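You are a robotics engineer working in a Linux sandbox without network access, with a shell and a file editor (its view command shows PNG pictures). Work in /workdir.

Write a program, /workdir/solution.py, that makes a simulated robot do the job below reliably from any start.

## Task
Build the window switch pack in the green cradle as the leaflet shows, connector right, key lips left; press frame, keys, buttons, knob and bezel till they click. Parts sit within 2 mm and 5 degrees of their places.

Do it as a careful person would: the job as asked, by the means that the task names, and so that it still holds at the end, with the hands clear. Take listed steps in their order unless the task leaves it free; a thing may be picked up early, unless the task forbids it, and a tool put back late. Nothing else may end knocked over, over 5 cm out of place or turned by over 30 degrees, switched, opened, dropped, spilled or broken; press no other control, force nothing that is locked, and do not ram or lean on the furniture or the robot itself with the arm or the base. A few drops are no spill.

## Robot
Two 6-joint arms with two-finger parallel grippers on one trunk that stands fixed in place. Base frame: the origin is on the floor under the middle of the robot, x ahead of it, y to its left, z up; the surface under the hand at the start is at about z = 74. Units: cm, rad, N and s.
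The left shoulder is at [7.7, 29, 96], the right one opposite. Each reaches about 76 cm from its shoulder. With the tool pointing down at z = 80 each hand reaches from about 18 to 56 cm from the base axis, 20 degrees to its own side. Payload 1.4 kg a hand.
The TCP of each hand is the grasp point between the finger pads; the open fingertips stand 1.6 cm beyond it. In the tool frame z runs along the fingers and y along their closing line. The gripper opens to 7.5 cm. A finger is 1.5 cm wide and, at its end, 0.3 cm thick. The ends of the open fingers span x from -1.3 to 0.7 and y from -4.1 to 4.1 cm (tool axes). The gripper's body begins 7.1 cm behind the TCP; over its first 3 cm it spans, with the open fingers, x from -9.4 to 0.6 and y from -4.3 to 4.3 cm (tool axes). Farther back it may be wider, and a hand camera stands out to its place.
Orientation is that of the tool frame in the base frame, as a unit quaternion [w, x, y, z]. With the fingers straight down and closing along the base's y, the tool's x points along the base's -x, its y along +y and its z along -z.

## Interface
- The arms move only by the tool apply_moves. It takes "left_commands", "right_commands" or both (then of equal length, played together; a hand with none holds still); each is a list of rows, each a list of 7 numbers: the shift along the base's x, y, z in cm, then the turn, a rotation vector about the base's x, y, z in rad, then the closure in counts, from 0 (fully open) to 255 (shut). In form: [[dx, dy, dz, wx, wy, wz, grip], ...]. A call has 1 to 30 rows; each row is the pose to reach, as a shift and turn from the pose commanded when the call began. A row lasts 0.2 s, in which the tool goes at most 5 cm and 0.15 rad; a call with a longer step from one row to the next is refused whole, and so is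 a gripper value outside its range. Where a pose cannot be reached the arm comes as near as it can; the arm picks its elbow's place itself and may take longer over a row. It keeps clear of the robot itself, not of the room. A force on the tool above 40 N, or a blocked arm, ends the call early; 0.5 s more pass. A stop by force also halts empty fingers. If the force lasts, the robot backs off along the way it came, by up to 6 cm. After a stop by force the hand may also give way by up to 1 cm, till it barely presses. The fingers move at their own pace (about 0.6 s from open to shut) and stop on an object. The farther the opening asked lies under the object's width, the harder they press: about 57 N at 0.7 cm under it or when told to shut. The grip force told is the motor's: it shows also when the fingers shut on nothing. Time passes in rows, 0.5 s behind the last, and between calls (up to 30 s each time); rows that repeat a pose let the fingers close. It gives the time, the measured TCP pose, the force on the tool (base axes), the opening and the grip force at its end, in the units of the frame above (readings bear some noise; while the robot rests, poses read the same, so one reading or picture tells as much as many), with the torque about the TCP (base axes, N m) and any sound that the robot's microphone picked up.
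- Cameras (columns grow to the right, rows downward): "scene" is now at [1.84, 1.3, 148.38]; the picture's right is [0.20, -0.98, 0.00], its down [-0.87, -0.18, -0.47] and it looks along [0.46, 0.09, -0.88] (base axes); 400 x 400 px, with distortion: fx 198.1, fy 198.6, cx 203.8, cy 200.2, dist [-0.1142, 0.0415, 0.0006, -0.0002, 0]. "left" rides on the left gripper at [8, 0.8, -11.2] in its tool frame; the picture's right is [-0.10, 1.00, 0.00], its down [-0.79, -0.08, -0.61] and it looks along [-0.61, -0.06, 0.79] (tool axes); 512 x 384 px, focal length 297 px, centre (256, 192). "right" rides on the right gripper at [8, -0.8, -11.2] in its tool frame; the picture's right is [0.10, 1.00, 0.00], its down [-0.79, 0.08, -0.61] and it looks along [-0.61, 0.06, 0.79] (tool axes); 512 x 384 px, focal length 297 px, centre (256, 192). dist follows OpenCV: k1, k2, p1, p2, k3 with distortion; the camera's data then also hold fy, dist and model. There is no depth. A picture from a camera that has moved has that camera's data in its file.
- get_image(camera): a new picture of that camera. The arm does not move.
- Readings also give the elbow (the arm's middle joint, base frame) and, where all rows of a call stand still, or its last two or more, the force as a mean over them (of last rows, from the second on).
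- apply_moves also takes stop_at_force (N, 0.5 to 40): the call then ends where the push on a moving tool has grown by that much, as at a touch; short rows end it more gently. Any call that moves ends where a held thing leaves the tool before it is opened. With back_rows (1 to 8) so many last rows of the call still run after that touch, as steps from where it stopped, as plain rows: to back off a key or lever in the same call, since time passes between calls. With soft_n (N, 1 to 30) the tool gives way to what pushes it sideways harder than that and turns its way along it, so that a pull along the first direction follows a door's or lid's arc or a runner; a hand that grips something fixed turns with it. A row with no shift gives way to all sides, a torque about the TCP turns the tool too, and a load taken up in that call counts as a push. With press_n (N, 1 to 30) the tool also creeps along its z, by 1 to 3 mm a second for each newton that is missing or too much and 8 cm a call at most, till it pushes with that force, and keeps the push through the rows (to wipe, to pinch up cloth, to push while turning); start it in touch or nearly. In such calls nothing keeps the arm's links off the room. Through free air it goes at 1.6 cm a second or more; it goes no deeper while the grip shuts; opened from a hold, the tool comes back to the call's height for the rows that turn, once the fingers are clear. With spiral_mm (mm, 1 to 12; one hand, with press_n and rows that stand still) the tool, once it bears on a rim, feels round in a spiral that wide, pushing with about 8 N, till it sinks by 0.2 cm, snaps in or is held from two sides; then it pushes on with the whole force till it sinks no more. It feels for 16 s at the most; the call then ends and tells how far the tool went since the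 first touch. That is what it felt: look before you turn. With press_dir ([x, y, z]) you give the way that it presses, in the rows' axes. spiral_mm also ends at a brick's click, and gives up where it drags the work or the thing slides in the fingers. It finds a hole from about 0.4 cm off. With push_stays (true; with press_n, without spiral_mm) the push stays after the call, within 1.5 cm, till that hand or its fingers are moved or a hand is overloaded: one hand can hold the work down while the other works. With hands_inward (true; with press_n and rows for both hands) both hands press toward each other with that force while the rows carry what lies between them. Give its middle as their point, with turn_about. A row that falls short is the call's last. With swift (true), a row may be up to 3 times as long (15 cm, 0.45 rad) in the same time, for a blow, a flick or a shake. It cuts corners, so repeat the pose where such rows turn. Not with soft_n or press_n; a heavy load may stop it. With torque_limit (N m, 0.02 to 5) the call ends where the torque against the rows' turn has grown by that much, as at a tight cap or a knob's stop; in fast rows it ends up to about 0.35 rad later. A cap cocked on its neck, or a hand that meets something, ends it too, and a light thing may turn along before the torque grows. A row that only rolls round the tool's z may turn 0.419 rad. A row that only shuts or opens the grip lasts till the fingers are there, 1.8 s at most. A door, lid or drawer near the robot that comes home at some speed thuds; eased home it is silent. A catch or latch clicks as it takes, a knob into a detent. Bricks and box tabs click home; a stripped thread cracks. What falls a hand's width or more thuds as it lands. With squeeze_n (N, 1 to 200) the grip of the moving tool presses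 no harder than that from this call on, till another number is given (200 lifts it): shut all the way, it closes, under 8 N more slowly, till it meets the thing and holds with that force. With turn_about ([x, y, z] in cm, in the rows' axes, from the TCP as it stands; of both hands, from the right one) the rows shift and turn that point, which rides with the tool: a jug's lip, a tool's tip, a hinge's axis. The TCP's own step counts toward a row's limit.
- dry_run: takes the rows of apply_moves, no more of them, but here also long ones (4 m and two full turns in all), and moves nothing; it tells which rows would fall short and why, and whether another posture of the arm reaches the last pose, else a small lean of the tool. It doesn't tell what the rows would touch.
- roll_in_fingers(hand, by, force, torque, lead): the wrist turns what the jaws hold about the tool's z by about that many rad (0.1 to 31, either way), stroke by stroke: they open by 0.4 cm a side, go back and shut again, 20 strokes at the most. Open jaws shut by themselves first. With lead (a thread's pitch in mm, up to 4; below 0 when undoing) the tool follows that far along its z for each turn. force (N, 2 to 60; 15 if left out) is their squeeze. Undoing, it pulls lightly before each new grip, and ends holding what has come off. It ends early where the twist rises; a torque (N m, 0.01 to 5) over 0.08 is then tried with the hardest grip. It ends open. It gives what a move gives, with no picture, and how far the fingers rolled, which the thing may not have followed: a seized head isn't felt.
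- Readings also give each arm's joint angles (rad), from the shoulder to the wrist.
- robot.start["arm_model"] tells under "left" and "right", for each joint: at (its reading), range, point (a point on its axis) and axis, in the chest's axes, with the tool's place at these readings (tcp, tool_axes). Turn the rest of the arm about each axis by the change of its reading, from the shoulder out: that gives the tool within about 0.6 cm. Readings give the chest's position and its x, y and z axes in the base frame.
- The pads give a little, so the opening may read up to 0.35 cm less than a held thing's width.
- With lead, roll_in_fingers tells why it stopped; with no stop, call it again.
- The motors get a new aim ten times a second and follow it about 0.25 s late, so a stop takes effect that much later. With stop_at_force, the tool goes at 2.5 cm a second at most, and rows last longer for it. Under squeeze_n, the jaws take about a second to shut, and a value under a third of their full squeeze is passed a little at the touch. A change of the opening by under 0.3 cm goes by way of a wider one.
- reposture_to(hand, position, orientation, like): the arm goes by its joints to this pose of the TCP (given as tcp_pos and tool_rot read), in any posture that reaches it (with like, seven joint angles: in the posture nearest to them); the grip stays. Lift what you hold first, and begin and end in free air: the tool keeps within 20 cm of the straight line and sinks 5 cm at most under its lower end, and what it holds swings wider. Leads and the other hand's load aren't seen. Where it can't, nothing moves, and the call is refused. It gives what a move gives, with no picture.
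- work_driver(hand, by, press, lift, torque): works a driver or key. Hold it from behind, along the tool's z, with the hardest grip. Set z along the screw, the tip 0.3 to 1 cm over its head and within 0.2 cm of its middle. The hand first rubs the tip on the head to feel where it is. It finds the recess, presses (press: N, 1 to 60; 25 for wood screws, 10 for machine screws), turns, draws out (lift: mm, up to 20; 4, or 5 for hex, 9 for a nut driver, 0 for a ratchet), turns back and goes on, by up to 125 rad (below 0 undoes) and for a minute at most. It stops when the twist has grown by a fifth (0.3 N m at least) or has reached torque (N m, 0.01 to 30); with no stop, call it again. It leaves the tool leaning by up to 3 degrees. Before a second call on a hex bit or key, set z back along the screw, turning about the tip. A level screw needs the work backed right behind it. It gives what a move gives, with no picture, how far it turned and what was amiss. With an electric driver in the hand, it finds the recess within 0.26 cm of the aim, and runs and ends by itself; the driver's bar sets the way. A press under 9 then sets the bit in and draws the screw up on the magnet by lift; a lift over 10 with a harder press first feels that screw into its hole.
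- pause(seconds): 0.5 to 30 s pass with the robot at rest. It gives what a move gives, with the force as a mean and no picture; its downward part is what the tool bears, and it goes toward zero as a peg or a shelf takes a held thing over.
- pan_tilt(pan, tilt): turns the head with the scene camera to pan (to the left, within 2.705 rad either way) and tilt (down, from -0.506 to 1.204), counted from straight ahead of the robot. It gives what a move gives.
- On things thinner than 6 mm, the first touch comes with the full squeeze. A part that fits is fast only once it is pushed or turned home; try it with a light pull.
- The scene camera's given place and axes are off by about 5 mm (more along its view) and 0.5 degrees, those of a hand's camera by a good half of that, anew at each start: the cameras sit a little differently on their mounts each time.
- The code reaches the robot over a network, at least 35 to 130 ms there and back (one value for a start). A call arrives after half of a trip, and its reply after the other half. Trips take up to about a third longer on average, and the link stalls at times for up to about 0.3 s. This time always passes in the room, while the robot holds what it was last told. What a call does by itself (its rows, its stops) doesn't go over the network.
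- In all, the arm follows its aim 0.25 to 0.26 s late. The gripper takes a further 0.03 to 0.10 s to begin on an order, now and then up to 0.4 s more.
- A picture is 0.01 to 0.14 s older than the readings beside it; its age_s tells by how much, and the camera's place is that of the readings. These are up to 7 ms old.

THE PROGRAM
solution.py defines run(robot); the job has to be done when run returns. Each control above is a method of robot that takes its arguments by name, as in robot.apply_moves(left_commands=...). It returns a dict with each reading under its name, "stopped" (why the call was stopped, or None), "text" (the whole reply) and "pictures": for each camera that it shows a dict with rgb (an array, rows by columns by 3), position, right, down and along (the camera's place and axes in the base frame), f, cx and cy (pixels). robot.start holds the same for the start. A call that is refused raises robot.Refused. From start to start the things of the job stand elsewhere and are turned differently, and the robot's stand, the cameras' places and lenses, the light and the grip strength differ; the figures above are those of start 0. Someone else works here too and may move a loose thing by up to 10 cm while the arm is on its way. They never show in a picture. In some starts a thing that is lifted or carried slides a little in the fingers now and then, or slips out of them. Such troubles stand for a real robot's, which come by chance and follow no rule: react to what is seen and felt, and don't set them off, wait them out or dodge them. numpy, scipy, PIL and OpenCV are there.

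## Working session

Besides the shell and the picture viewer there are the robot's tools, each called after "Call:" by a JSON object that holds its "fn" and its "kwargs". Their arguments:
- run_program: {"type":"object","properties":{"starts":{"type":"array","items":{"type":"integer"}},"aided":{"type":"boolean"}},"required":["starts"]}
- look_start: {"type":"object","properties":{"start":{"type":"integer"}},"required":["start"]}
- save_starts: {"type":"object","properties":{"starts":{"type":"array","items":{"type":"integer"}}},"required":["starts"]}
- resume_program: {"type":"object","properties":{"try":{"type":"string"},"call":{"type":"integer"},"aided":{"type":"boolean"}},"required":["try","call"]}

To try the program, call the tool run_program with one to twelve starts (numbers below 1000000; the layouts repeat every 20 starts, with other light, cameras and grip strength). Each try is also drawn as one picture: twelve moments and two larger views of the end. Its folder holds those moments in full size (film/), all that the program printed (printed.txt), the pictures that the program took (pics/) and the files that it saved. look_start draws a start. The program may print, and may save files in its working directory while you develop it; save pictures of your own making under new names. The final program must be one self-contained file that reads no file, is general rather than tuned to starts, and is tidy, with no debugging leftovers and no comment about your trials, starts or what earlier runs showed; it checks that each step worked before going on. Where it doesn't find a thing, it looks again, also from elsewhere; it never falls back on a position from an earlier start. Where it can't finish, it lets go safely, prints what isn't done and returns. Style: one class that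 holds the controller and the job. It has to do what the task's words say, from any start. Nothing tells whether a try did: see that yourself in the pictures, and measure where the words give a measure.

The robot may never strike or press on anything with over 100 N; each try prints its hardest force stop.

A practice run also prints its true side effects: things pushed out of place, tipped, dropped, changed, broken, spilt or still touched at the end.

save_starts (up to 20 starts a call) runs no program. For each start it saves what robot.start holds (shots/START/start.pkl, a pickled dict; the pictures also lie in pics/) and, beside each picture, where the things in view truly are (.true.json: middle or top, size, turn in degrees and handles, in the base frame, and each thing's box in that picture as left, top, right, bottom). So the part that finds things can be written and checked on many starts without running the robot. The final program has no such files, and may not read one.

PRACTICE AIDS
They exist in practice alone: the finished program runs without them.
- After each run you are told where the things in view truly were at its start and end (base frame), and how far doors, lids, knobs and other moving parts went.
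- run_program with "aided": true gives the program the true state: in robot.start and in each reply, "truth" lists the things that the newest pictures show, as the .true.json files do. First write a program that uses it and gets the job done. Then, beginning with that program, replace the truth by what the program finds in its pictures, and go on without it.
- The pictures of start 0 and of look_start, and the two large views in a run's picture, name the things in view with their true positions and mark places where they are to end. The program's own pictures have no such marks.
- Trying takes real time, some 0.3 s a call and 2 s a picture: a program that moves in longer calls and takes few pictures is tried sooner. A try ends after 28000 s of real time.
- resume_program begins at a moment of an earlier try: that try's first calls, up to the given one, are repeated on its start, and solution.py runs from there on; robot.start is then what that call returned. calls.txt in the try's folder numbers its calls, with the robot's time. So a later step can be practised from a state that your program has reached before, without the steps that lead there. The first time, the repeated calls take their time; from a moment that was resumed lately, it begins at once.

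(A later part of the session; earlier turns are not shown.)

```bash
cd /workdir/dev && sed -n 1,230p src/g_see.py
```

```text
    # ------------------------------------------------------------------------------------------------------ seeing

    def overview(self):
        """A picture from the scene camera, and the pixels in it that the arms may hide."""
        view = picture_view(self.robot.get_image(camera="scene")["pictures"]["scene"])
        return view, np.any([shadowed(view, *self.outline(arm, self.tool(arm))) for arm in self.arms], 0)

    def find_bench(self, choice):
        """Finds the cradle, the mat and the leaflet with the scene camera, which turns if they are not in view.

        choice tells how many of the likeliest places for the cradle have proved wrong.
        """
        for arm in self.arms:
            self.withdraw(arm)
        pan, tilt = self.robot.start["head pan, tilt"]
        for turn in (0, 0.6, -0.6):
            if abs(self.reply["head pan, tilt"][0] - pan - turn) > 0.1:
                self.note(self.robot.pan_tilt(pan=pan + turn, tilt=tilt))
            view, hidden = self.overview()
            mat = mat_coloured(view.soft) & (view.soft[..., 2] > 90)
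            pixels = np.argwhere(ndimage.binary_opening(mat, np.ones((5, 5))))[:, ::-1]
            if len(pixels) < 800:
                continue
            within = cv2.fillConvexPoly(np.zeros(mat.shape, np.uint8), cv2.convexHull(pixels.astype(np.int32)), 1) > 0
            middle = np.median(on_plane(view, pixels, TABLE), 0)
            for _, place in flat_candidates(view, ["cradle"], middle, 40, hidden & ~mat | ~within)[choice:]:
                facing_away = place[:2, 1] @ place[:2, 3] < 0
                self.bench = node(pose((*place[:2, 3], TABLE), (0, 0, heading(place) + np.pi * facing_away)))
                self.cradle = node(pose((0, 0, PLATE)), self.bench, SHAPES["cradle"], kind="cradle", step=None)
                self.mat, bounds = surroundings(view, self.bench, hidden & ~mat)
                self.things, self.room, self.sightings = [self.cradle], self.room[:1] + bounds, []
                self.promise = self.nearness(self.bench.local[:3, 3], 30)
                self.clutter, self.bare = np.full(self.promise.shape, 0.1), np.zeros(self.promise.shape, bool)
                self.survey(view, hidden)
                for arm in self.arms:
                    arm.folded = self.parking_pose(arm)
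                return self.calibrate()
        raise Setback("the cradle is not in view")

    def survey(self, view, hidden):
        """Notes where the scene camera shows something on the mat that is not known."""
        level = np.log(view.soft + 20)
        tint = level - level.mean(2, keepdims=True) * 0.75
        mat = cv2.erode(mat_coloured(view.soft).astype(np.float32), np.ones((3, 3)))[..., None]
        usual = cv2.GaussianBlur(tint * mat, (0, 0), 7) / (cv2.GaussianBlur(mat, (0, 0), 7)[..., None] + 1e-6)
        view.usable = view.usable * ~ndimage.binary_dilation(hidden | silhouettes(view, self.room[:2]), iterations=4)
        self.chart(view, np.clip(norm(tint - usual) * 8 - 1, 0, 1) * ~silhouettes(view, self.things, 4), 150)

    def parking_pose(self, arm):
        """The folded pose that is turned as far from the other arm as the walls allow."""
        tools = np.array([folded_pose(arm.links, outward) for outward in (0.7, 0.35, 0)])
        centres, radii = self.outline(arm, tools)
        return tools[np.minimum((distance_to(self.room[1:], centres) - radii).min(1), 5).argmax()]

    def chart(self, view, surprise, reach):
        """Notes for the cells of the mat in view whether they are bare but for known things, and whether something else lies there."""
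        points = self.cells()[:, :, None] + [(x, y, 0) for x, y in itertools.product(np.linspace(-0.8, 0.8, 5), repeat=2)]
        pixels, depth = project(view, points)
        usable = sample(view.usable, pixels) * (depth > 5) * (depth < reach)
        odd = np.clip(10 * (sample(np.float32(surprise), pixels) * usable).mean(2) - 0.3, 0, 1)
        whole = usable.min(2) > 0.5
        self.clutter = np.where(whole, odd, np.maximum(self.clutter, odd))
        known = silhouettes(view, [thing for thing in self.things if not self.is_loose(thing) or thing.local[2, 3] < 0.3
                                   or thing.kind not in LONG], 2)
        self.bare[whole] = (sample(np.maximum(tones(view.soft)[..., 0], known), pixels).mean(2) - odd)[whole] > 0.93

    def calibration_slopes(self, arm, joints):
        """The hand's pose, and how it changes on the bench with each arm's zero and stand errors and the bench's place."""
        tool, slopes = arm.stand @ chain(arm.links, joints)[0], np.zeros((6, 25))

        def rigid(pivot):
            return np.block([[np.eye(3), np.cross(np.eye(3), tool[:3, 3] - pivot).T], [np.zeros((3, 3)), np.eye(3)]])

        first = 11 * (arm is self.arms[1])
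        slopes[:, first:first + 11] = np.c_[jacobian(arm.links, joints, tool[:3, 3]), rigid(arm.links.base)[:, :5]]
        slopes[:, 22:] = -rigid(self.bench.local[:3, 3])[:, [0, 1, 5]]
        return tool, np.kron(np.eye(2), tool[:3, :3].T) @ slopes

    def calibrate(self):
        """Fits the arms' errors and the bench's place to the hand poses that the pictures have shown."""
        stiffness = np.array([0.01, 0.015, 0.02, 0.04, 0.04, 0.04, 0.3, 0.3, 0.3, 0.012, 0.012] * 2 + [1.2, 1.2, 0.04]) ** -2
        for _ in range(3):
            state = np.r_[*(np.r_[arm.zero, arm.stand_error] for arm in self.arms),
                          (self.bench.local - self.bench.prior)[:2, 3], offset(self.bench.prior, self.bench.local)[5]]
            information, pull = np.diag(stiffness), -stiffness * state
            for arm, joints, seen, certainty in self.sightings[:16] + self.sightings[16:][-50:]:
                tool, slopes = self.calibration_slopes(arm, joints + arm.zero)
                miss = offset(tool, self.bench.local @ seen)
                if len(self.sightings) > 10:
                    certainty = certainty / (1 + miss @ certainty @ miss / 30)
                information += slopes.T @ certainty @ slopes
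                pull += slopes.T @ certainty @ miss
            self.doubt = np.linalg.inv(information)
            step = self.doubt @ pull
            for arm, change in zip(self.arms, (step[:11], step[11:22])):
                arm.zero, arm.stand_error = arm.zero + change[:6], arm.stand_error + change[6:]
                arm.stand = pose(arm.links.base + arm.stand_error[:3], (*arm.stand_error[3:], 0)) @ pose(-arm.links.base)
            self.bench.local = pose((*step[22:24], 0)) @ self.bench.local @ pose(turn=(0, 0, step[24]))

    def hand_nodes(self, arm):
        """The hand as a node that pictures may correct, with its fingers, its palm and what it holds."""
        arm.trim = np.eye(4)
        slopes = self.calibration_slopes(arm, arm.joints)[1]
        arm.hand = node(self.tool(arm), sigma=np.sqrt(np.diag(slopes @ self.doubt @ slopes.T) + HAND_SIGMA ** 2))
        gap = arm.gap if arm.held else arm.opening
        arm.fingers = [node(pose((0, side * gap / 2, 0)), arm.hand, shape) for side, shape in zip(BOTH, FINGERS)]
        if arm.held:
            arm.held.parent = arm.hand
        return arm.fingers + [node(np.eye(4), arm.hand, PALM)]

    def picture(self, arm):
        """A picture from the hand's camera. Its place tells the joints' readings, which may still have changed."""
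        view = picture_view(self.robot.get_image(camera=arm.name)["pictures"][arm.name], arm.gains)
        arm.gains, arm.joints = view.gains, solve_joints(arm.links, view.local @ inverse(arm.mount.prior))[0]
        view.usable[288:] = 0
        return view

    def attach(self, arm, view):
        """Puts the view on the hand, and masks the fingers, the other arm, the robot's chest and the leaflet."""
        if len(arm.views) < 4 and not arm.held and arm.opening > 2:
            self.fit_mount(arm, view)
        view.parent, view.local = arm.hand, arm.mount.local
        other = self.other(arm)
        fingers = sorted(other.fingers, key=lambda finger: norm((world(finger) - world(view))[:3, 3]))
        view.usable = view.usable * ~silhouettes(view, arm.fingers + fingers[:1 if other.held else 2], 2)
        view.usable *= ~shadowed(view, *arm_spheres(other.links, self.tool(other), other.joints), self.room[:2])

    def relocate(self, thing, views, scene):
        """Fits a thing that may have moved from several starts, and keeps what agrees best with all the views."""
        origin, prior, sigma, best = thing.local, thing.prior, thing.sigma, (-1,)
        starts = [(np.eye(4), (3, 2)), (np.eye(4), (14, 4, 2))]
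        for own in (view for view in views if view.parent is thing.parent and len(views) > 1):
            tip, camera = moved(inverse(origin), [FINGERTIP, own.local[:3, 3]])
            starts[1:1] = [(pose(unit(camera - tip) * shift), (3, 2)) for shift in (0.25, -0.25, 0.5, -0.5)]
        for k, (change, reaches) in enumerate(starts):
            thing.local, thing.prior = origin @ change, prior @ change
            result = fit([(view, thing) for view in views], [thing], scene, reaches)
            weights = np.minimum(result.count, 20)
            score = result.share @ weights / (weights.sum() + 1) - 0.05 * (k > 0) - 0.05 * (reaches[0] > 6)
            best = (score, thing.local, thing.prior, thing.sigma) if score > best[0] else best
            if best[0] > (0.6 if result.count.sum() > 120 else 0.8):
                break
            thing.sigma = np.maximum(sigma, thing.play)
        _, thing.local, thing.prior, thing.sigma = best

    def fit_mount(self, arm, view):
        """Finds how the camera sits on the hand, from the fingers in its first pictures."""
        fingers = [node(finger.local, shape=finger.shape) for finger in arm.fingers]
        arm.views.append((Record(**{**vars(view), "local": np.eye(4), "parent": arm.mount}), fingers))
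        fit([(arm.views[-1][0], finger) for finger in fingers], [arm.mount], fingers, (14, 5, 3) if len(arm.views) == 1 else (3,))
        for reach in (2, 1.5):
            found = [probes(old, finger, pair) for old, pair in arm.views for finger in pair]
            adjust([match(probe, reach) for probe in found if probe], [arm.mount], 0.3 + 0.4 * reach)

    def look(self, arms, focus=()):
        """Takes a picture with each arm's camera and corrects the hands and the things in view by them.

        Each thing that was compared gets, as its share, how much of its outline was found.
        """
        views = [self.picture(arm) for arm in arms]
        scene = self.things + [part for arm in self.arms for part in self.hand_nodes(arm)]
        pairs = []
        for arm, view in zip(arms, views):
            self.attach(arm, view)
            view.scene = scene
            pairs += [(view, thing) for thing in self.landmarks(view, focus)]
            self.register(arm, [pair for pair in pairs if pair[0] is view and among(self.bench, lineage(pair[1]))], scene)
        free = [thing for thing in self.things if thing.sigma is not None and any(thing is pair[1] for pair in pairs)]
        for thing in free:
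            held = among(thing, [arm.held for arm in self.arms])
            thing.before, thing.prior = thing.local, thing.prior if held else thing.local
            if held or max(thing.sigma[:3]) > 0.12:
                self.relocate(thing, [view for view, other in pairs if other is thing], scene)
        free = [arm.hand for arm in arms] + free
        result = fit(pairs, free, scene, (3, 1.5, 1.5))
        for thing in self.things:
            mine = [k for k, pair in enumerate(pairs) if pair[1] is thing]
            thing.count = result.count[mine].sum()
            thing.share = result.share[mine] @ result.count[mine] / max(thing.count, 1)
        self.learn(arms, free, result.information)
        return views

    def register(self, arm, pairs, scene):
        """Places the hand roughly by the things on the bench, searching wider while they do not agree."""
        hand, sigma = arm.hand, arm.hand.sigma
        best = (0.3, hand.local, sigma)
        rolls = (0, 0.08, -0.08, 0.15, -0.15) if norm(sigma[3:]) > 0.04 else (0,)
        for widening, roll in itertools.product((1, 4), rolls):
            hand.local, hand.sigma = hand.prior @ pose(turn=(0, 0, roll)), widening * sigma
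            vague = 300 * (norm(hand.sigma[:3]) / 25 + norm(hand.sigma[3:]))
            result = fit(pairs, [hand], scene, (min(2.5 * vague, 60),) * int(vague > 4) + (12, 5) * int(vague > 10) + (4, 2))
            share = result.share @ result.count / (result.count.sum() + 20 * widening) - 0.02 * widening
            best = (share, hand.local, hand.sigma) if share > best[0] else best
            if share > 0.6 or result.count.sum() < 100 and len(rolls) == 1:
                break
        _, hand.local, hand.sigma = best

    def landmarks(self, view, focus):
        """The things that a picture shows best, and those of special interest."""
        sizes = []
        for thing in self.things:
            pixels, depth = project(view, moved(world(thing), thing.shape.mids[::3]))
            visible = sample(view.usable, pixels) * (depth > 2) * (depth < 45)
            sizes.append(visible.sum() / max(depth.mean(), 10) ** 2 + among(thing, focus))
        return [self.things[k] for k in np.argsort(sizes)[::-1][:9] if sizes[k] > 0.008]

    def learn(self, arms, free, information):
        """Keeps what a fit has shown: how sure the things' places are now, and where the hands truly were."""
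        prior = np.concatenate([np.square(item.sigma) for item in free]) ** -1
        doubt = np.linalg.inv(information + np.diag(prior))
        for thing, sigma in list(zip(free, np.sqrt(np.diag(doubt)).reshape(-1, 6)))[len(arms):]:
            if thing.share > (0.5 if thing.lit else 0.3):
                least = np.repeat([1, 1 / norm(thing.shape.high)], 3) * (0.1 if self.is_loose(thing) else 0.03)
                thing.sigma = np.minimum(thing.sigma, np.maximum(1.5 * sigma, least))
            else:
                thing.local = thing.before
        seen = [inverse(self.bench.local) @ arm.hand.local for arm in self.arms]
        for k, arm in enumerate(arms):
            own = slice(6 * k, 6 * k + 6)
            gained = (np.linalg.inv(doubt[own, own]) - np.diag(prior[own])) / 3
            certainty = gained @ np.linalg.inv(np.eye(6) + np.diag(HAND_SIGMA ** 2) @ gained)
            joints = arm.joints + FLEX * weight_torques(arm.links, arm.joints) - BACKLASH * arm.lead
            if all(old[0] is not arm or np.abs(old[1] - joints).max() > 0.08 for old in self.sightings[-6:]):
                self.sightings.append((arm, joints, seen[arm is self.arms[1]], certainty))
        self.calibrate()
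        for arm, local in zip(self.arms, seen):
            arm.hand.local = self.bench.local @ local
            if among(arm, arms):
                arm.trim = inverse(self.tool(arm)) @ arm.hand.local
```

```bash
cd /workdir/dev && sed -n 231,430p src/g_see.py; cat src/h_plan.py
```

```text
    def missing(self):
        kinds = STANDS + [step.kind for step in STEPS]
        for thing in self.built + [thing for thing in self.things if not among(thing, self.built)]:
            if thing.kind in kinds:
                kinds.remove(thing.kind)
        return kinds

    def take_stock(self, view, spared=None):
        """Forgets the things that the picture does not show where they were, and looks for those not known."""
        for thing in self.besides(spared):
            if (thing.share < 0.4 and thing.count >= 14 and self.is_loose(thing)
                    or thing.share < 0.3 and thing.count >= 60 and thing.kind in STANDS):
                self.forget(thing, view)
        self.spot_large(view, LONG + STANDS[:1])
        self.spot_large(view, STANDS[1:])
        self.chart(view, self.spot_small(view), 45)

    def is_loose(self, thing):
        return thing.step is None and thing.parent is self.bench and thing.kind not in STANDS + ["cradle"]

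    def new_thing(self, kind, place, sigma=None):
        return node(inverse(self.bench.local) @ place, self.bench, SHAPES[kind], sigma, kind=kind, step=None, share=0, count=0, play=0)

    def refine(self, view, thing, reaches, backdrop=()):
        result = fit([(view, thing)], [thing], [*view.scene, *backdrop], reaches)
        thing.share, thing.count = result.share[0], result.count[0]
        return thing

    def spot_large(self, view, kinds):
        """Adds the missing stands or flat parts of these kinds that the picture shows."""
        if not set(kinds) & set(self.missing()):
            return
        hidden = silhouettes(view, [thing for thing in self.things if thing.kind not in STANDS + ["cradle"] * (kinds[0] in LONG)
                                    or thing.kind in STANDS and kinds[0] in STANDS])
        hidden |= ~self.on_mat(on_plane(view, np.indices(hidden.shape[::-1]).T, TABLE + 0.6), -3)
        middle, found = on_plane(view, np.array([256.0, 130]), TABLE), []
        for kind, place in flat_candidates(view, [kind for kind in kinds if kind in self.missing()], middle, 30, hidden):
            found.append(self.fit_large(view, kind, place))
        for thing in sorted(found, key=lambda thing: -thing.share):
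            taken = any(norm(world(old)[:2, 3] - world(thing)[:2, 3]) < 2.5 for old in self.things if old.kind in kinds)
            in_view = sample(view.usable, project(view, moved(world(thing), thing.shape.mids))[0]).mean()
            has_room = self.on_mat(world(thing)[:3, 3], 1) and distance_to([self.cradle], moved(world(thing), (0, 0, 0.4))) > 0
            if thing.share > 0.7 and thing.count > 45 and in_view > 0.6 and has_room and thing.kind in self.missing() and not taken:
                thing.sigma = leeway(thing.local, 0.2, 0.02, *[0.2, 0.03] * (thing.kind in LONG))
                self.things.append(thing)
                view.scene.append(thing)

    def fit_large(self, view, kind, place):
        """The best fit of a large thing near a place: on the mat or on a stand, tilted, or shifted along its length."""
        sight, best = place[:3, 3] - world(view)[:3, 3], None
        lies = [(0, 0.012, 0.002), (1.15, 0.15, 0.004), (0.6, 0.5, 0.08)][:1 if kind in STANDS else 3]
        for shift, (height, rise, lean) in itertools.product((0, 2, -2), lies):
            top = moved(place, (shift, 0, 0)) + sight / sight[2] * (height + 0.6 * SHAPES[kind].high[2] - 1.2)
            start = pose((*top[:2], TABLE + height), place[:3, :3])
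            on_unseen_stand = height > 0 and kind == "board" and "rails" in self.missing()
            backdrop = [node(raised(start, -height), shape=SHAPES["stand"])] * on_unseen_stand
            thing = self.refine(view, self.new_thing(kind, start, leeway(start, 1, 0.1, rise, lean)), (12, 5, 4, 3), backdrop)
            if thing.share > 0.45:
                self.turn_right_way(view, thing)
                self.refine(view, thing, (4, 3, 1.5), backdrop)
            best = thing if best is None or thing.share > best.share else best
            if not (0.25 if shift else 0.15) < best.share < (0.8 if shift else 0.9):
                break
        return best

    def turn_right_way(self, view, thing):
        """Turns a nearly symmetric thing by half a turn if the picture says so; returns how clearly (cm2) it speaks."""
        twin = node(thing.local @ pose(turn=(0, 0, np.pi)), thing.parent, thing.shape)
        fits = colour_fits(view, view.usable, [thing, twin], moved(world(thing), (0, 0, thing.shape.high[2] / 2)))
        if fits[1][0] > fits[0][0] + 0.03:
            thing.local = thing.prior = twin.local
        return abs(fits[1][0] - fits[0][0])

    def spot_small(self, view):
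        """Adds the small parts that the picture shows; returns what is still unexplained in it."""
        surprise = surprises(view, view.scene)
        for kinds, pixel, radius in colour_patches(view, surprise):
            middle = on_plane(view, pixel, TABLE + 0.8)
            distance = norm(middle - world(view)[:3, 3])
            column, row = pixel.astype(int)
            plausible = (0.4 if len(kinds) > 1 else 0.2) < radius * distance / view.focal < 1.8
            if plausible and distance < 42 and self.on_mat(middle, -2) and surprise[row - 1:row + 2, column - 1:column + 2].any():
                thing = self.identify(view, surprise, kinds, middle)
                if thing:
                    self.things.append(thing)
                    view.scene.append(thing)
                    surprise = surprise * ~silhouettes(view, [thing], 2)
        return surprise

    def on_mat(self, points, margin):
        """Whether points lie over the mat and in front of the leaflet."""
        beyond = np.abs(moved(inverse(self.bench.local), points)[..., :2] - self.mat.mean(0)) - np.ptp(self.mat, axis=0) / 2
        at_leaflet = moved(inverse(world(self.room[1])), points)
        return (beyond.max(-1) < -margin) & ((at_leaflet[..., 1] < -margin) | (np.abs(at_leaflet[..., 0]) > 21.5 + margin))

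    def identify(self, view, surprise, kinds, middle):
        """The small part, and the way it lies, that explains the picture best around a point; None if none does."""
        best = None
        for tumbled in (False, True):
            guesses = [self.new_thing(kind, resting(kind, rotation((0, 0, yaw)) @ lie, (*middle[:2], TABLE)))
                       for kind in kinds for lie, period in LIES[kind.split()[-1]][tumbled:None if tumbled else 1]
                       for yaw in np.radians(np.arange(0, period, 15))]
            fits = colour_fits(view, surprise, guesses, middle, 8)
            for thing, (gain, right_tone, shift) in sorted(zip(guesses, fits), key=lambda pair: -pair[1][0])[:2 + 2 * len(kinds)]:
                place = pose(shift) @ world(thing)
                whole = sample(view.usable, project(view, moved(place, box_corners(thing.shape)))[0]).mean()
                if whole < 0.8 or right_tone < 0.6:
                    continue
                thing = self.refine(view, self.new_thing(thing.kind, place, leeway(place, 0.25, 0.2)), (3, 2, 1.5))
                centre = middle_of(thing)
                (gain, thing.error, _), = colour_fits(view, surprise, [thing], centre)
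                thing.merit = gain * (0.5 + thing.share) * (0.85 if tumbled else 1)
                if thing.share > 0.7 and thing.count >= 12 and gain > 0.25 and distance_to(self.things, centre) > 0.25:
                    best = thing if best is None or thing.merit > best.merit else best
            if best and best.share > 0.88:
                break
        return best

    def view_point(self, point, distance=30, pixel=(256, 85), arms=None, avoid=None):
        """Brings a hand's camera over a point, looking down as steeply as it can, and returns that arm.

        avoid collects the directions that the point has been seen from; a new one is preferred.
        """
        options = []
        for arm in arms or [arm for arm in self.arms if not arm.held]:
            tools, sights, cost = self.vantages(arm, point, distance, pixel)
            if len(tools):
                cost += 2 * np.arccos(sights[:, 2]) + 0.5 * (self.separation(arm, tools) < 0)
                for sight in avoid or []:
                    cost += 2 * np.exp(-(norm(sights - sight) / 0.4) ** 2)
                options.append((cost.min(), arm, tools[cost.argmin()], sights[cost.argmin()]))
        if not options:
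            return None
        _, arm, tool, sight = min(options, key=lambda option: option[0])
        if avoid is not None:
            avoid.append(sight)
        centres, radii = self.outline(self.other(arm), self.tool(self.other(arm)))
        if (norm(np.cross(centres - point, sight)) - radii).min() < 0.45 * distance:
            self.withdraw(self.other(arm))
        arm.opening = (6, 3, 5, 4, NARROW)[len(arm.views)]
        self.travel(arm, tool)
        return arm

    def calibrate_arms(self):
        """Shows the cradle to each hand's camera from several sides."""
        for arm in sorted(self.arms, key=lambda arm: norm(arm.links.base - self.bench.local[:3, 3])):
            sights, good = [], 0
            for distance, pixel in [(24, (256, 85)), (19, (256, 85)), (27, (95, 120)), (27, (417, 120))] * 2:
                if good < 4 and self.view_point(world(self.cradle)[:3, 3], distance, pixel, [arm], sights):
                    kept = len(self.sightings)
                    view, = self.look([arm], [self.cradle])
                    if self.cradle.share > 0.45:
                        good += 1
                        self.take_stock(view)
                    else:
                        del self.sightings[kept:]
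                        self.calibrate()
            if good < 2:
                raise Setback(f"the {arm.name} hand's camera does not find the cradle")

    def search(self, done, views=16):
        """Looks over the mat until done() holds, each time where something unknown is likeliest to lie."""
        sights = []
        for k in range(views):
            if done():
                break
            if k % 4 == 0:
                for arm in self.arms[:k]:
                    self.withdraw(arm)
                self.survey(*self.overview())
            cells = self.cells()
            interest = ndimage.gaussian_filter(self.clutter * self.on_mat(cells, 1.5) + 0.002, 1.5, mode="constant")
            point = cells.reshape(-1, 3)[(np.sqrt(interest) * self.promise).argmax()]
            self.promise *= 1 - 0.7 * self.nearness(point, 7)
            arm = self.view_point(point, avoid=sights)
            del sights[:-2]
            if arm:
                self.take_stock(*self.look([arm]))
        return done()

    def nearness(self, point, radius):
        """For each cell of the mat: 1 near the point, falling to 0 beyond the radius."""
        return self.on_mat(self.cells(), 0) / (1 + (norm((self.cells() - point)[..., :2]) / radius) ** 4)

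    def cells(self):
        """A grid of points over the mat."""
        x, y = np.meshgrid(*(np.arange(low + 1, high, 2) for low, high in self.mat.T))
        return moved(self.bench.local, np.stack([x, y, np.ones_like(x)], -1))

    def forget(self, thing, *views):
        """Drops a thing from the map and from what views expect; the next search begins around where it was."""
        near = self.nearness(world(thing)[:3, 3], 11)
        self.promise, self.clutter = np.maximum(self.promise, 1.5 * near), np.maximum(self.clutter, 0.1 * near)
        self.things = self.besides(thing)
        for view in views:
            view.scene = [other for other in view.scene if other is not thing]

    # ---------------------------------------------------------------------------------------------------- planning

    def seat(self, step):
        """Where a part belongs, given where the part that guides it has been seen."""
        base = world(self.base_of(step))
        return pose((*base[:2, 3], TABLE), (0, 0, heading(base))) @ step.seat

    def base_of(self, step):
        return next(thing for thing in [self.cradle] + self.built if thing.kind == step.base)

    def besides(self, thing):
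        return [other for other in self.things if other is not thing]

    def posture_costs(self, arm, tools, care=1):
        """How badly the arm stands at tool poses near the table; a stretched arm moves less exactly."""
        cost = np.full(tools.shape[:-2], np.inf)
        over_table = (tools[..., 2, :3] @ HAND_SPHERES[:, :3].T - HAND_SPHERES[:, 3]).min(-1) + tools[..., 2, 3] - TABLE
        possible = (over_table > 0.4) & (tools[..., 2, 2] < 0)
        if possible.any():
            _, slack, bend = self.reach(arm, tools[possible])
            reached = (slack > 0.05) & (bend > 0.25)
            possible[possible] = reached
            room = np.minimum(self.clearance(arm, tools[possible], NARROW), over_table[possible])
            cost[possible] = (care * 0.25 / bend[reached] ** 2 + 3 * np.maximum(0.25 - slack[reached], 0)
                              + np.maximum(1.3 - room, 0) + np.where(room > 0.2, 0, np.inf))
        return cost + care * (tools[..., 2, 0] + 0.2) ** 2

    def finger_room(self, tool, width, obstacles):
        """The opening that leaves the fingers most room between the part and the obstacles, and that room."""
        openings = np.minimum(width + np.array([0.35, 0.6, 0.9, 1.3, 1.8]), OPEN)
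        points = np.array([moved(tool, finger_points(opening)) for opening in openings])
        distances = np.minimum(distance_to(obstacles + self.room[1:2], points), distance_to(self.room[:1], points + (0, 0, HOVER)) - 0.8)
        rooms = np.minimum(distances.min(1), (openings - width) / 2)
        return openings[(rooms + 0.02 * openings).argmax()], rooms.max()

    def crowding_cost(self, tool, width, obstacles):
        """How badly other things stand in the way of a grip."""
        hand_room = (distance_to(obstacles, moved(tool, HAND_SPHERES[:, :3])) - HAND_SPHERES[:, 3]).min()
        room = min(self.finger_room(tool, width, obstacles)[1], hand_room)
        return 3 * max(0.5 - room, 0) + 20 * max(0.1 - room, 0)

    def rests_for(self, thing):
        """Poses in which a part could be put down: on bare mat or, for the flat parts, on the rails."""
        others, cells = self.besides(thing), self.cells()
        bare = self.bare & self.on_mat(cells, 1)
        spots = self.random.permutation(cells[ndimage.binary_erosion(bare) & (distance_to(others, cells) > 3.3)])
        tumbled = thing.kind not in LONG and world(thing)[2, 2] < 0.8
        turns = [resting(thing.kind, rotation((0, 0, yaw)) @ lie, (0, 0, 0)) for yaw in np.radians(np.arange(0, 360, 15))
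                 for lie in [np.eye(3), ON_SIDE, ON_SIDE.T, ON_END, ON_END.T, ON_TOP][:6 if tumbled else 1]]
        rests = (np.array([pose((*spot[:2], TABLE)) for spot in spots]).reshape(-1, 1, 4, 4) @ turns).reshape(-1, 4, 4)
        if thing.kind in LONG:
            footprint = np.array([(x, y, 0.5) for x in np.linspace(thing.shape.low[0], thing.shape.high[0], 12) for y in (-3, -1, 1, 3)])
            points = carried(rests, footprint)
            index = (moved(inverse(self.bench.local), points)[..., 1::-1] - self.mat[0, ::-1] - 1) / 2
            free = ndimage.map_coordinates(bare, np.moveaxis(index, -1, 0), order=0) & (distance_to(others, points - (0, 0, 0.3)) > 1)
            on_rails = [world(rails) @ pose((0, y, rails.shape.high[2]), (0, 0, yaw)) for rails in others for y in (-3.5, 0, 3.5)
                        for yaw in (0, np.pi) if rails.kind == "rails"]
            on_rails = [rest for rest in on_rails if distance_to([other for other in others if other.kind != "rails"], moved(rest, footprint)).min() > 1]
            return np.array(on_rails + list(self.random.permutation(rests[free.all(1)])[:800]))
        return self.random.permutation(rests)[:1500 if tumbled else 500]

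    def plan(self, thing, step):
        """Which arm takes a part and how; and, unless it can be built in so, where it is put down for a new grip."""
        grips, obstacles = grips_on(thing.kind), self.besides(thing)
        place = raised(world(thing), max(0, TABLE - moved(world(thing), box_corners(thing.shape))[:, 2].min()))

        def costs(places, care=1):
            tools = places[:, None] @ grips.tools
            lowest = tools[..., 2, 3] + FINGER_END * tools[..., 2, 2] - FINGER_HALF * np.abs(tools[..., 2, 0])
            return np.stack([self.posture_costs(arm, tools, care) + np.where(lowest > TABLE - 0.06, 0, np.inf) for arm in self.arms], 1)

        def crowding(where, k):
            return self.crowding_cost(where @ grips.tools[k], grips.widths[k], obstacles)

        def crowding_at_rest(n):
            return crowding(rests[n], k) + crowding(rests[n], (at_rest[n] + grips.costs + onward).min(0).argmin())

        taking = costs(place[None])[0] + grips.costs
        for arm, tool in self.failures:
            taking[int(arm is self.arms[1])] += np.exp(-((place @ grips.tools - tool) ** 2 @ (8, 8, 8, 0.1)).sum(1))
        onward = direct = costs(self.seat(step)[None], 3)[0] + np.where(grips.final, 0, np.inf)
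        cost, (side, k) = cheapest(taking + direct, lambda _, k: crowding(place, k))
        if cost > direct.min() + REGRIP + taking.min() and len(rests := self.rests_for(thing)):
            by_leaflet = np.maximum(moved(inverse(world(self.room[1])), rests[:, :3, 3])[:, 1] + 10, 0)
            at_rest = costs(rests) + 0.2 * by_leaflet[:, None, None]
            for _ in range(4):
                via = REGRIP + at_rest + (at_rest + grips.costs + onward).min((1, 2), keepdims=True)
                onward = np.minimum(direct, via.min(0))
            cost, (side, k) = cheapest(taking + onward, lambda _, k: crowding(place, k))
        rest = None
        if onward[side, k] < direct[side, k]:
            rest = rests[cheapest(via[:, side, k], crowding_at_rest)[1]]
        return Record(thing=thing, arm=self.arms[side], grip=grips.tools[k], width=grips.widths[k], rest=rest, cost=cost)
```

```bash
cd /workdir/dev && cat src/i_job.py
```

```text
    # ---------------------------------------------------------------------------------------------------- handling

    def set_fingers(self, arm, opening):
        """Opens or shuts the fingers while friction holds the arm where it is."""
        arm.opening = opening
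        self.send(arm, [arm.joints + 0.3 * arm.lead * self.friction(arm, arm.joints)] * 5)

    def aiming(self, arm, target, point, side, turn, lean):
        """The way a point of the hand goes per cm of height when the shoulder alone lifts it, and a measure for settle
        that tells how far from the target the hand would come down that way.
        """
        way = jacobian(arm.links, self.readings_for(arm, target), moved(target, point))[:3, 1]
        measure = np.diag([1 / side, 1 / side, 0, 1 / lean, 1 / lean, 1 / turn])
        measure[:2, 2] = -way[:2] / way[2] / side
        return way / way[2], measure

    def sink(self, arm, point, height, tries=1):
        """Lowers a point of the hand to a height by the shoulder alone, which leaves the other joints where they are."""
        for _ in range(tries):
            place, shoulder = moved(self.tool(arm), point), np.eye(6)[1]
            depth = place[2] - height
            if depth < 0.1:
                break
            arm.lead[1] = 1
            start = arm.joints + arm.lead * self.friction(arm, arm.joints) * (0.5, 1, 0, 0.25, 0.5, 0.5)
            turn = -depth / jacobian(arm.links, arm.joints, place)[2, 1]
            self.send(arm, [start + shoulder * (0.85 * arm.drag[0] + turn * part) for part in [*eased(depth / 0.15), 1]])

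    def press(self, arm, target, point, force, draw=(0, 0, 0)):
        """Moves straight to the target, bears down with a point of the hand, draws it along if asked to, and eases off.

        All joints give way evenly. Returns how far the point has stayed above its target.
        """
        path = [(tool, 0) for tool in line_between(self.tool(arm), target, 0.2)]
        path += [(target, load) for load in np.linspace(0, force, 2 + int(force / 3))[1:]]
        path += [(tool, force) for tool in line_between(target, pose(draw) @ target, 0.4)[1:]]
        aims, last = [], arm.joints
        for tool, load in path:
            joints = self.readings_for(arm, tool)
            lever = jacobian(arm.links, joints, moved(tool, point))[2]
            arm.lead, last = np.clip(arm.lead + (joints - last) / 0.002, -1, 1), joints
            aims.append(joints + arm.lead * self.friction(arm, joints) * (0.5, 1, 1, 1, 0.5, 0.5) - lever * load / STIFFNESS)
        with contextlib.suppress(Setback):
            self.send(arm, aims)
        self.send(arm, [(arm.aim + arm.joints) / 2, arm.joints])
        return (moved(self.tool(arm), point) - moved(target, point))[2]

    def lift_off(self, arm, height):
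        self.glide(arm, raised(self.tool(arm), height), 0.7)

    def inspect(self, plan):
        """Brings the open hand over a part and looks at it from there; tells whether it lies as the plan assumes.

        Glare may spoil that look, so less is asked of a part that has been found anew where it was doubted.
        """
        arm, thing, planned = plan.arm, plan.thing, world(plan.thing)
        target = planned @ plan.grip
        arm.opening, _ = self.finger_room(target, plan.width, self.besides(thing))
        self.travel(arm, raised(target, HOVER))
        thing.sigma = np.maximum(thing.sigma, leeway(thing.local, 0.3, 0.05))
        view, = self.look([arm], [thing])
        found_anew = any(norm((tool - target)[:3, 3]) < 1.5 for _, tool in self.failures)
        present = thing.share > (0.15 if found_anew else 0.5)
        if thing.kind in LONG and thing.share > 0.5:
            self.turn_right_way(view, thing)
        if not present:
            self.failures.append((arm, target))
            self.forget(thing, view)
        self.take_stock(view, thing)
        change = offset(planned, world(thing))
        return present and norm(change[:3]) < 1.2 and norm(change[3:]) < 0.3

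    def pick(self, plan):
        """Takes the part that the hand is over, and lifts it."""
        arm, thing = plan.arm, plan.thing
        target = world(thing) @ plan.grip
        self.failures.append((arm, target))
        opening, room = self.finger_room(target, plan.width, self.besides(thing))
        top = moved(world(thing), box_corners(thing.shape))[:, 2].max()
        above = np.clip(top + 0.3 - moved(target, finger_points(0))[:, 2].min(), 0.6, 1.4)
        lies_flat = thing.kind in LONG and abs(moved(plan.grip, finger_points(0))[:, 2].min()) < 0.03
        way, measure = self.aiming(arm, target, FINGERTIP, np.clip(0.4 * room, 0.07, 0.2), 0.04, 0.012 if lies_flat else 0.05)
        arm.opening = opening
        for hover in (raised(target, above), pose(0.15 * way) @ target):
            self.glide(arm, hover)
            self.settle(arm, hover, FINGERTIP, measure, 3)
        self.sink(arm, FINGERTIP, moved(target, FINGERTIP)[2] - 0.2 * lies_flat, 3)
        while_open = self.tool(arm)
        self.set_fingers(arm, 0)
        if not self.grips(arm, plan.width):
            self.set_fingers(arm, opening)
            self.lift_off(arm, 3)
            raise Setback(f"the fingers have not caught the {thing.kind}")
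        self.take_hold(arm, plan, while_open)
        self.check_hold(arm, [arm])
        thing.gripped = thing.local
        self.lift_off(arm, 1.5)
        beneath = self.room[0].shape.high[0] + 1 - moved(self.tool(arm) @ thing.local, box_corners(thing.shape))[:, 0].min()
        if beneath > 0:
            self.glide(arm, pose((beneath, 0, 0)) @ self.tool(arm))
        if not self.grips(arm, plan.width):
            raise Setback(f"the {thing.kind} has slipped")
        self.failures.pop()

    def grips(self, arm, width):
        return abs(arm.gap + 0.1 - width) < 0.35

    def take_hold(self, arm, plan, while_open):
        """Hangs the part on the hand, squared and centred by the fingers. The hand may have given way as they shut."""
        thing, jump = plan.thing, offset(while_open, self.tool(arm))
        thing.source, thing.snaps = world(thing), self.snaps
        found = inverse(while_open @ pose(jump[:3] / 2, jump[3:] / 2)) @ thing.source @ plan.grip
        shift = moved(found, FINGERTIP) * (1, 0, 1)
        thing.local = thing.prior = pose(shift, rotvec(found[:3, :3]) * (0, 1, 0)) @ pose(-FINGERTIP) @ inverse(plan.grip)
        squeezed = np.abs(thing.local[1, :3]) > 0.9
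        thing.play = np.r_[np.where(squeezed, 0.03, 0.15 + norm(jump[:3]) / 2), np.where(squeezed, 0.04, 0.015)]
        thing.parent, thing.lit, thing.width, arm.held = arm.hand, thing.kind in LONG, plan.width, thing

    def check_hold(self, arm, arms, focus=(), looseness=1.0):
        """Measures how the part sits in the fingers."""
        thing = arm.held
        thing.sigma = thing.play * looseness
        if self.grips(arm, thing.width):
            self.look(arms, [thing, *focus])
        if not self.grips(arm, thing.width) or thing.share < 0.3 and thing.count > 10:
            raise Setback(f"the {thing.kind} has slipped")

    def has_slid(self, arm):
        """Whether the hand's camera shows the part elsewhere than when it was gripped."""
        thing = arm.held
        then, now = (moved(place, thing.shape.middle) for place in (thing.gripped, thing.local))
        aside = norm(np.cross(now - then, unit(then - arm.mount.local[:3, 3])))
        return aside > 0.15 or norm(offset(thing.gripped, thing.local)[3:]) > 0.12

    def let_go(self, arm):
        """Opens the fingers as far as there is room, and lifts the hand."""
        thing, arm.held = arm.held, None
        self.set_free(thing, self.tool(arm) @ thing.local)
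        self.set_fingers(arm, self.finger_room(self.tool(arm), thing.width, self.besides(thing))[0])
        self.lift_off(arm, 3)

    def set_free(self, thing, place):
        """Notes that a part lies on the bench again."""
        thing.parent, thing.local, thing.lit, thing.play = self.bench, inverse(self.bench.local) @ place, True, 0
        self.things = self.besides(thing) + [thing]

    def put_down(self, arm, rest):
        """Puts the held part down for a new grip."""
        thing = arm.held
        target = rest @ inverse(thing.local)
        self.travel(arm, raised(target, 1.5))
        self.check_hold(arm, [arm])
        corners = self.load_corners(arm)
        ground = moved(rest, box_corners(thing.shape))[:, 2].min()
        self.glide(arm, raised(target, ground + 0.1 - moved(target, corners)[:, 2].min()), 0.3)
        self.sink(arm, corners[moved(self.tool(arm), corners)[:, 2].argmin()], ground - 0.15)
        self.let_go(arm)
        thing.local = inverse(self.bench.local) @ pose((*world(thing)[:2, 3], rest[2, 3]), rest[:3, :3])
        thing.shape, thing.sigma = SHAPES[thing.kind], leeway(thing.local, 0.3, 0.08)
        self.take_stock(*self.look([arm], [thing]))

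    def way_home(self, thing):
        """The level way from a thing to the nearer shoulder."""
        return min(((arm.links.base - world(thing)[:3, 3]) * (1, 1, 0) for arm in self.arms), key=norm)

    def draw_nearer(self, thing):
        """Slides a part that lies too far away for a grip over the mat, with a fingertip behind it.

        The bezel may also be drawn by a window, but only lengthwise, as it would tip over otherwise.
        """
        place, outward = world(thing), -unit(self.way_home(thing))
        middle, edges = middle_of(thing), moved(place, thing.shape.mids)
        in_line = edges[np.abs(np.cross(edges - middle, outward)[:, 2]) < 0.5]
        far_side = middle + outward * ((in_line - middle) @ outward).max()
        hooks = [(far_side + outward * beyond, outward, 0.3) for beyond in (1, 0.6, 0.3)]
        if thing.kind == "bezel":
            lengthwise = place[:3, 0] * np.sign(place[:3, 0] @ outward)
            hooks.append((middle - KEY_COLUMN * lengthwise, lengthwise, 0.2))

        def room(draw):
            return min(1.5, distance_to(self.besides(thing), edges + np.linspace(0.1, 1, 10)[:, None, None] * draw).min())

        for spot, way, swerve in hooks:
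            draws = [rotation((0, 0, turn)) @ way * -length
                     for length in np.linspace(norm(self.way_home(thing)) - FAR + 5, 4, 3) for turn in (0, swerve, -swerve)]
            if self.tap(np.array([*spot[:2], edges[:, 2].max()]), 3, max(draws, key=room)):
                return
        raise Setback(f"the {thing.kind} is out of reach")

    def fetch(self, step):
        """Gets a part for the step into a hand, held so that it can be built in. Returns that arm."""
        def candidates():
            loose = [thing for thing in self.things if self.is_loose(thing) and thing.kind == step.kind]
            return [thing for thing in loose if self.over_cradle(thing)] or loose

        for _ in range(8):
            if not self.search(candidates):
                raise Setback(f"no {step.kind} is to be seen")
            plan = min((self.plan(thing, step) for thing in candidates()), key=lambda plan: plan.cost)
            if plan.cost > 9 and norm(self.way_home(plan.thing)) > FAR:
                self.forget(plan.thing)
                self.draw_nearer(plan.thing)
            elif np.isinf(plan.cost):
                self.forget(plan.thing)
                raise Setback(f"the {step.kind} is out of reach")
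            elif self.inspect(plan):
                self.pick(plan)
                if plan.rest is None:
                    return plan.arm
                self.put_down(plan.arm, plan.rest)
        raise Setback(f"no good grip on the {step.kind}")

    # ---------------------------------------------------------------------------------------------------- building

    def watch(self, worker, point):
        """Brings the other hand's camera to where it sees a point under the worker's hand from the side."""
        arm, tool = self.other(worker), self.tool(worker)
        tools, sights, cost = self.vantages(arm, point, 20, (256, 105), 15000)
        here = self.tool(arm)
        eye = here @ arm.mount.local
        pixel, depth = project(Record(focal=297, centre=np.array([256, 192])), point, eye)
        if depth > 0 and (np.abs(pixel - (256, 100)) < (190, 55)).all():
            tools, sights = np.concatenate([tools, [here]]), np.vstack([sights, unit(eye[:3, 3] - point)])
            cost = np.r_[cost, 8 * np.log(norm(eye[:3, 3] - point) / 20) ** 2 - 0.3]
        centres, radii = self.outline(worker, raised(tool, -1.5))
        along = np.clip(sights @ (centres - point).T, 0, 25)
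        blocked = (radii - norm(point + sights[:, None] * along[..., None] - centres))[:, radii > 1.7].max(1)
        room = np.min([self.separation(arm, tools, raised(tool, rise)) for rise in (-2.5, 3)], axis=0)
        own_sight = unit(moved(tool, worker.mount.local[:3, 3]) - point)
        cost = (cost + np.maximum(2 - room, 0) ** 2 + np.maximum(blocked + 1, 0) + 3 * (sights @ own_sight) ** 4
                + 8 * np.maximum(0.5 - sights[:, 2], 0))
        for vantage in tools[np.argsort(cost)[:15]]:
            if np.array_equal(vantage, here) and arm.opening == NARROW:
                return
            if self.is_clear(arm, vantage):
                arm.opening = NARROW
                return self.travel(arm, vantage, insist=True)

    def seated_tool(self, arm, step, height=0.0):
        """The hand's pose in which the held part is so high over its place."""
        return raised(self.seat(step), height) @ inverse(arm.held.local)

    def align(self, arm, step, scatter):
        """Brings the held part just over its place by what both cameras show, and lowers it until it should be caught.

        After a miss, scatter (cm) makes it aim a little differently.
        """
        thing, guides = arm.held, [self.cradle, self.base_of(step)]
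        aside = pose((*self.random.normal(0, scatter, 2), 0))
        self.watch(arm, self.seat(step)[:3, 3] + (0, 0, step.entry))
        self.check_hold(arm, self.arms, guides)
        if self.has_slid(arm) and self.setbacks < 3 or self.reach(arm, self.seated_tool(arm, step))[1] < 0:
            raise Setback(f"the {thing.kind} has slid in the fingers")
        thing.prior = thing.local
        way, measure = self.aiming(arm, self.seated_tool(arm, step, step.entry), thing.local[:3, 3], 0.05,
                                   *((0.009, 0.03) if step.kind in LONG else (0.04, 0.07)))
        for round_number in range(6):
            hover, point = aside @ pose(0.35 * way) @ self.seated_tool(arm, step, step.entry), thing.local[:3, 3]
            miss = moved(hover, point) - moved(self.tool(arm), point)
            if self.is_fast(thing) or round_number and self.settle(arm, hover, point, measure, 0) < 1.1 + 0.15 * round_number:
                break
            if miss[2] > 0.3:
                self.lift_off(arm, miss[2] + 0.7)
            if norm(miss) > 0.5 or miss[2] > 0.3:
                self.glide(arm, hover, 0.3)
            self.settle(arm, hover, point, measure, 4)
            self.check_hold(arm, self.arms, guides, 0.3)
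        self.sink(arm, thing.local[:3, 3], self.seat(step)[2, 3] + step.entry - 0.2)

    def insert(self, arm, step):
        """Sets the held part into its place, presses it till it clicks if it is to, and lets it go."""
        thing = arm.held
        thing.shape = SHAPES.get("lifted " + step.kind, thing.shape)
        for attempt in range(4):
            if not attempt or arm.adrift:
                self.travel(arm, self.seated_tool(arm, step, step.entry + 1.8))
            self.align(arm, step, 0.03 * attempt)
            for force in (1, 5, 10, 16):
                high = self.press(arm, self.seated_tool(arm, step), thing.local[:3, 3], force)
                entered = high < 0.65 * step.entry
                if self.is_fast(thing) if step.clicks else entered:
                    return self.let_go(arm)
                if force > 1 and not entered or arm.adrift:
                    break
            if entered:
                return self.let_go(arm)
            self.lift_off(arm, step.entry + 1.5 - min(high, step.entry))
        raise Setback(f"the {step.kind} does not go in")

    def is_fast(self, thing):
        """Whether a click has been heard since the part was taken."""
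        return self.snaps > thing.snaps

    def has_clicked(self, step):
        """Whether a click has been heard for each part that needs one, up to this step, and none has popped out since."""
        return self.snaps - self.pops >= sum(thing.step.clicks for thing in self.built) + step.clicks

    def tap(self, spot, force, draw=(0, 0, 0)):
        """Presses on a spot with the shut fingers, and tells whether it was within reach.

        To draw a far thing along, the hand may lie low and on its side.
        """
        pitches, rolls = (range(30, 70, 3), range(-60, 61, 15)) if any(draw) else (range(0, 46, 5), [0])
        yaws, pitches, rolls = np.radians(list(itertools.product(range(0, 360, 5), pitches, rolls))).T
        turns = tool_turn(yaws, pitches) @ [rotation((0, 0, roll)) for roll in rolls]
        tips = np.c_[-np.clip(turns[:, 2, :2] / 0.3, -1, 1) * (0.4, 0.2), np.full(len(turns), FINGER_END)]
        tools = np.array([pose(spot - turn @ tip, turn) for turn, tip in zip(turns, tips)])

        def crowding(_, k):
            way = np.linspace(0, 1, 7)[:, None, None] * draw - (0, 0, 1.2 * any(draw))
            points, centres = moved(tools[k], finger_points(0)), moved(tools[k], HAND_SPHERES[:, :3])
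            finger_room = distance_to(self.things, points[points[:, 2] > spot[2] + 0.5] + way).min()
            return 4 * max(0.5 - min(finger_room, (distance_to(self.things, centres + way) - HAND_SPHERES[:, 3]).min()), 0)

        flatness = 8 * any(draw) * (1 + turns[:, 2, 2])
        cost, (side, k) = cheapest(np.array([self.posture_costs(arm, tools) + flatness for arm in self.arms]), crowding)
        if np.isinf(cost):
            return False
        arm, hover = self.arms[side], raised(tools[k], 0.6)
        arm.opening = 0
        self.travel(arm, raised(hover, 1.6))
        self.look([arm])
        self.glide(arm, hover)
        self.settle(arm, hover, tips[k], np.diag([7, 7, 0, 10, 10, 10]), 3)
        self.press(arm, raised(tools[k], -0.1), tips[k], force, draw)
        self.glide(arm, raised(self.tool(arm), 0.3) @ pose((0, 0, -4 if any(draw) else -2.5)))
        return True

    def seat_error(self, thing, step):
        """Looks at a part that should be in its place; returns how far from it its corners are, or None if it is not seen."""
        seat, corners = self.seat(step), box_corners(thing.shape)
        self.set_free(thing, seat)
        thing.sigma = np.array([0.13, 0.13, 0.3, 0.05, 0.04, 0.03])
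        views = self.look(self.arms, [thing, self.cradle])
        present = thing.share > 0.5 and sum(explained(view, thing) for view in views) > 0
        return moved(inverse(seat) @ world(thing), corners) - corners if present else None

    def secure(self, thing, step):
        """Presses a part that has left the hand at its place until it is home, and tells whether it is."""
        def is_home():
            return self.has_clicked(step) if step.clicks else error[:, 2].mean() < 0.2 and error[:, 2].max() < 0.35

        if step.clicks and self.has_clicked(step):
            return True
        for force, spot in [*itertools.product((10, 20) if step.clicks else (3,), PRESS_SPOTS[step.kind.split()[-1]]), (0, None)]:
            error = self.seat_error(thing, step)
            if error is None or norm(error[:, :2]).mean() > 0.3:
                return False
            if force and not is_home():
                self.tap(moved(world(thing), spot), force)
            if is_home():
                return True
        for earlier in reversed(self.built):
            if self.pops and earlier.step.clicks and not self.has_clicked(step):
                self.tap(moved(world(earlier), PRESS_SPOTS[earlier.kind.split()[-1]][0]), 12)
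        return is_home()

    def record(self, thing, step):
        """Makes a part that is home a piece of the pack, and drops what it covers from the map."""
        base, seat = self.base_of(step), self.seat(step)
        guides = any(later.base == step.kind for later in STEPS)
        thing.parent, thing.local, thing.step = base, inverse(world(base)) @ seat, step
        thing.sigma = np.array([0.03, 0.03, 0.01, 0.001, 0.001, 0.004]) if guides else None
        covered = [old for old in self.built if old.kind in ("board", "pad") and step.kind == "frame"
                   or old.kind == "pusher" and norm(old.step.seat[:2, 3] - step.seat[:2, 3]) < 0.1]
        self.things = [other for other in self.besides(thing) if not among(other, covered)] + [thing]
        self.built.append(thing)

    def recover(self):
        """Takes the arms apart and empties the hands after a setback."""
        self.note(self.robot.pause(seconds=0.5))
        for arm in sorted(self.arms, key=lambda arm: arm.held is not None) * 2:
            if (arm.adrift or self.other(arm).adrift) and self.separation(arm, self.tool(arm)) < 3:
                with contextlib.suppress(Setback):
                    self.withdraw(arm)
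        for arm in self.arms:
            thing = arm.held
            self.hand_nodes(arm)
            if thing and self.is_fast(thing):
                self.let_go(arm)
            elif thing and self.grips(arm, thing.width):
                rests = np.array([thing.source, *self.rests_for(thing)])
                tools = rests @ inverse(thing.local)
                costs = self.posture_costs(arm, tools) + 0.03 * norm((tools - self.tool(arm))[:, :3, 3])
                costs[0] += 3
                _, index = cheapest(costs, lambda n: self.crowding_cost(tools[n], thing.width, self.besides(thing)))
                self.put_down(arm, rests[index])
            elif thing:
                self.forget(thing)
                arm.held = None

    def get_ready(self):
        for choice in (0, 0, 1, 0, 2):
            try:
                self.find_bench(choice)
                return self.calibrate_arms()
            except (Setback, self.robot.Refused) as setback:
                print(f"Looking again: {setback}.")
        raise Setback("the cradle was not found")

    def over_cradle(self, thing):
        return (np.abs(moved(inverse(self.bench.local), world(thing)[:3, 3])[:2]) < (8, 3.5)).all()

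    def build_in(self, step):
        """Does one step. A part that was lost over the cradle may have dropped into its place."""
        thing = None
        for self.setbacks in range(8):
            try:
                if self.setbacks:
                    self.recover()
                if not (thing and self.over_cradle(thing)):
                    arm = self.fetch(step)
                    thing = arm.held
                    self.insert(arm, step)
                if self.secure(thing, step):
                    return self.record(thing, step)
                thing = None
                raise Setback(f"the {step.kind} is not home")
            except (Setback, self.robot.Refused) as setback:
                print(f"Trying again: {setback}.")
        raise Setback(f"the {step.kind} could not be built in")

    def build(self):
        try:
            self.get_ready()
            for step in STEPS:
                self.build_in(step)
            print("The switch pack is built.")
        except (Setback, self.robot.Refused) as setback:
            print(f"Giving up: {setback}. Not done: {', '.join(step.kind for step in STEPS[len(self.built):])}.")
            with contextlib.suppress(Setback, self.robot.Refused):
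                self.recover()
        for arm in self.arms:
            with contextlib.suppress(Setback, self.robot.Refused):
                self.withdraw(arm)
```

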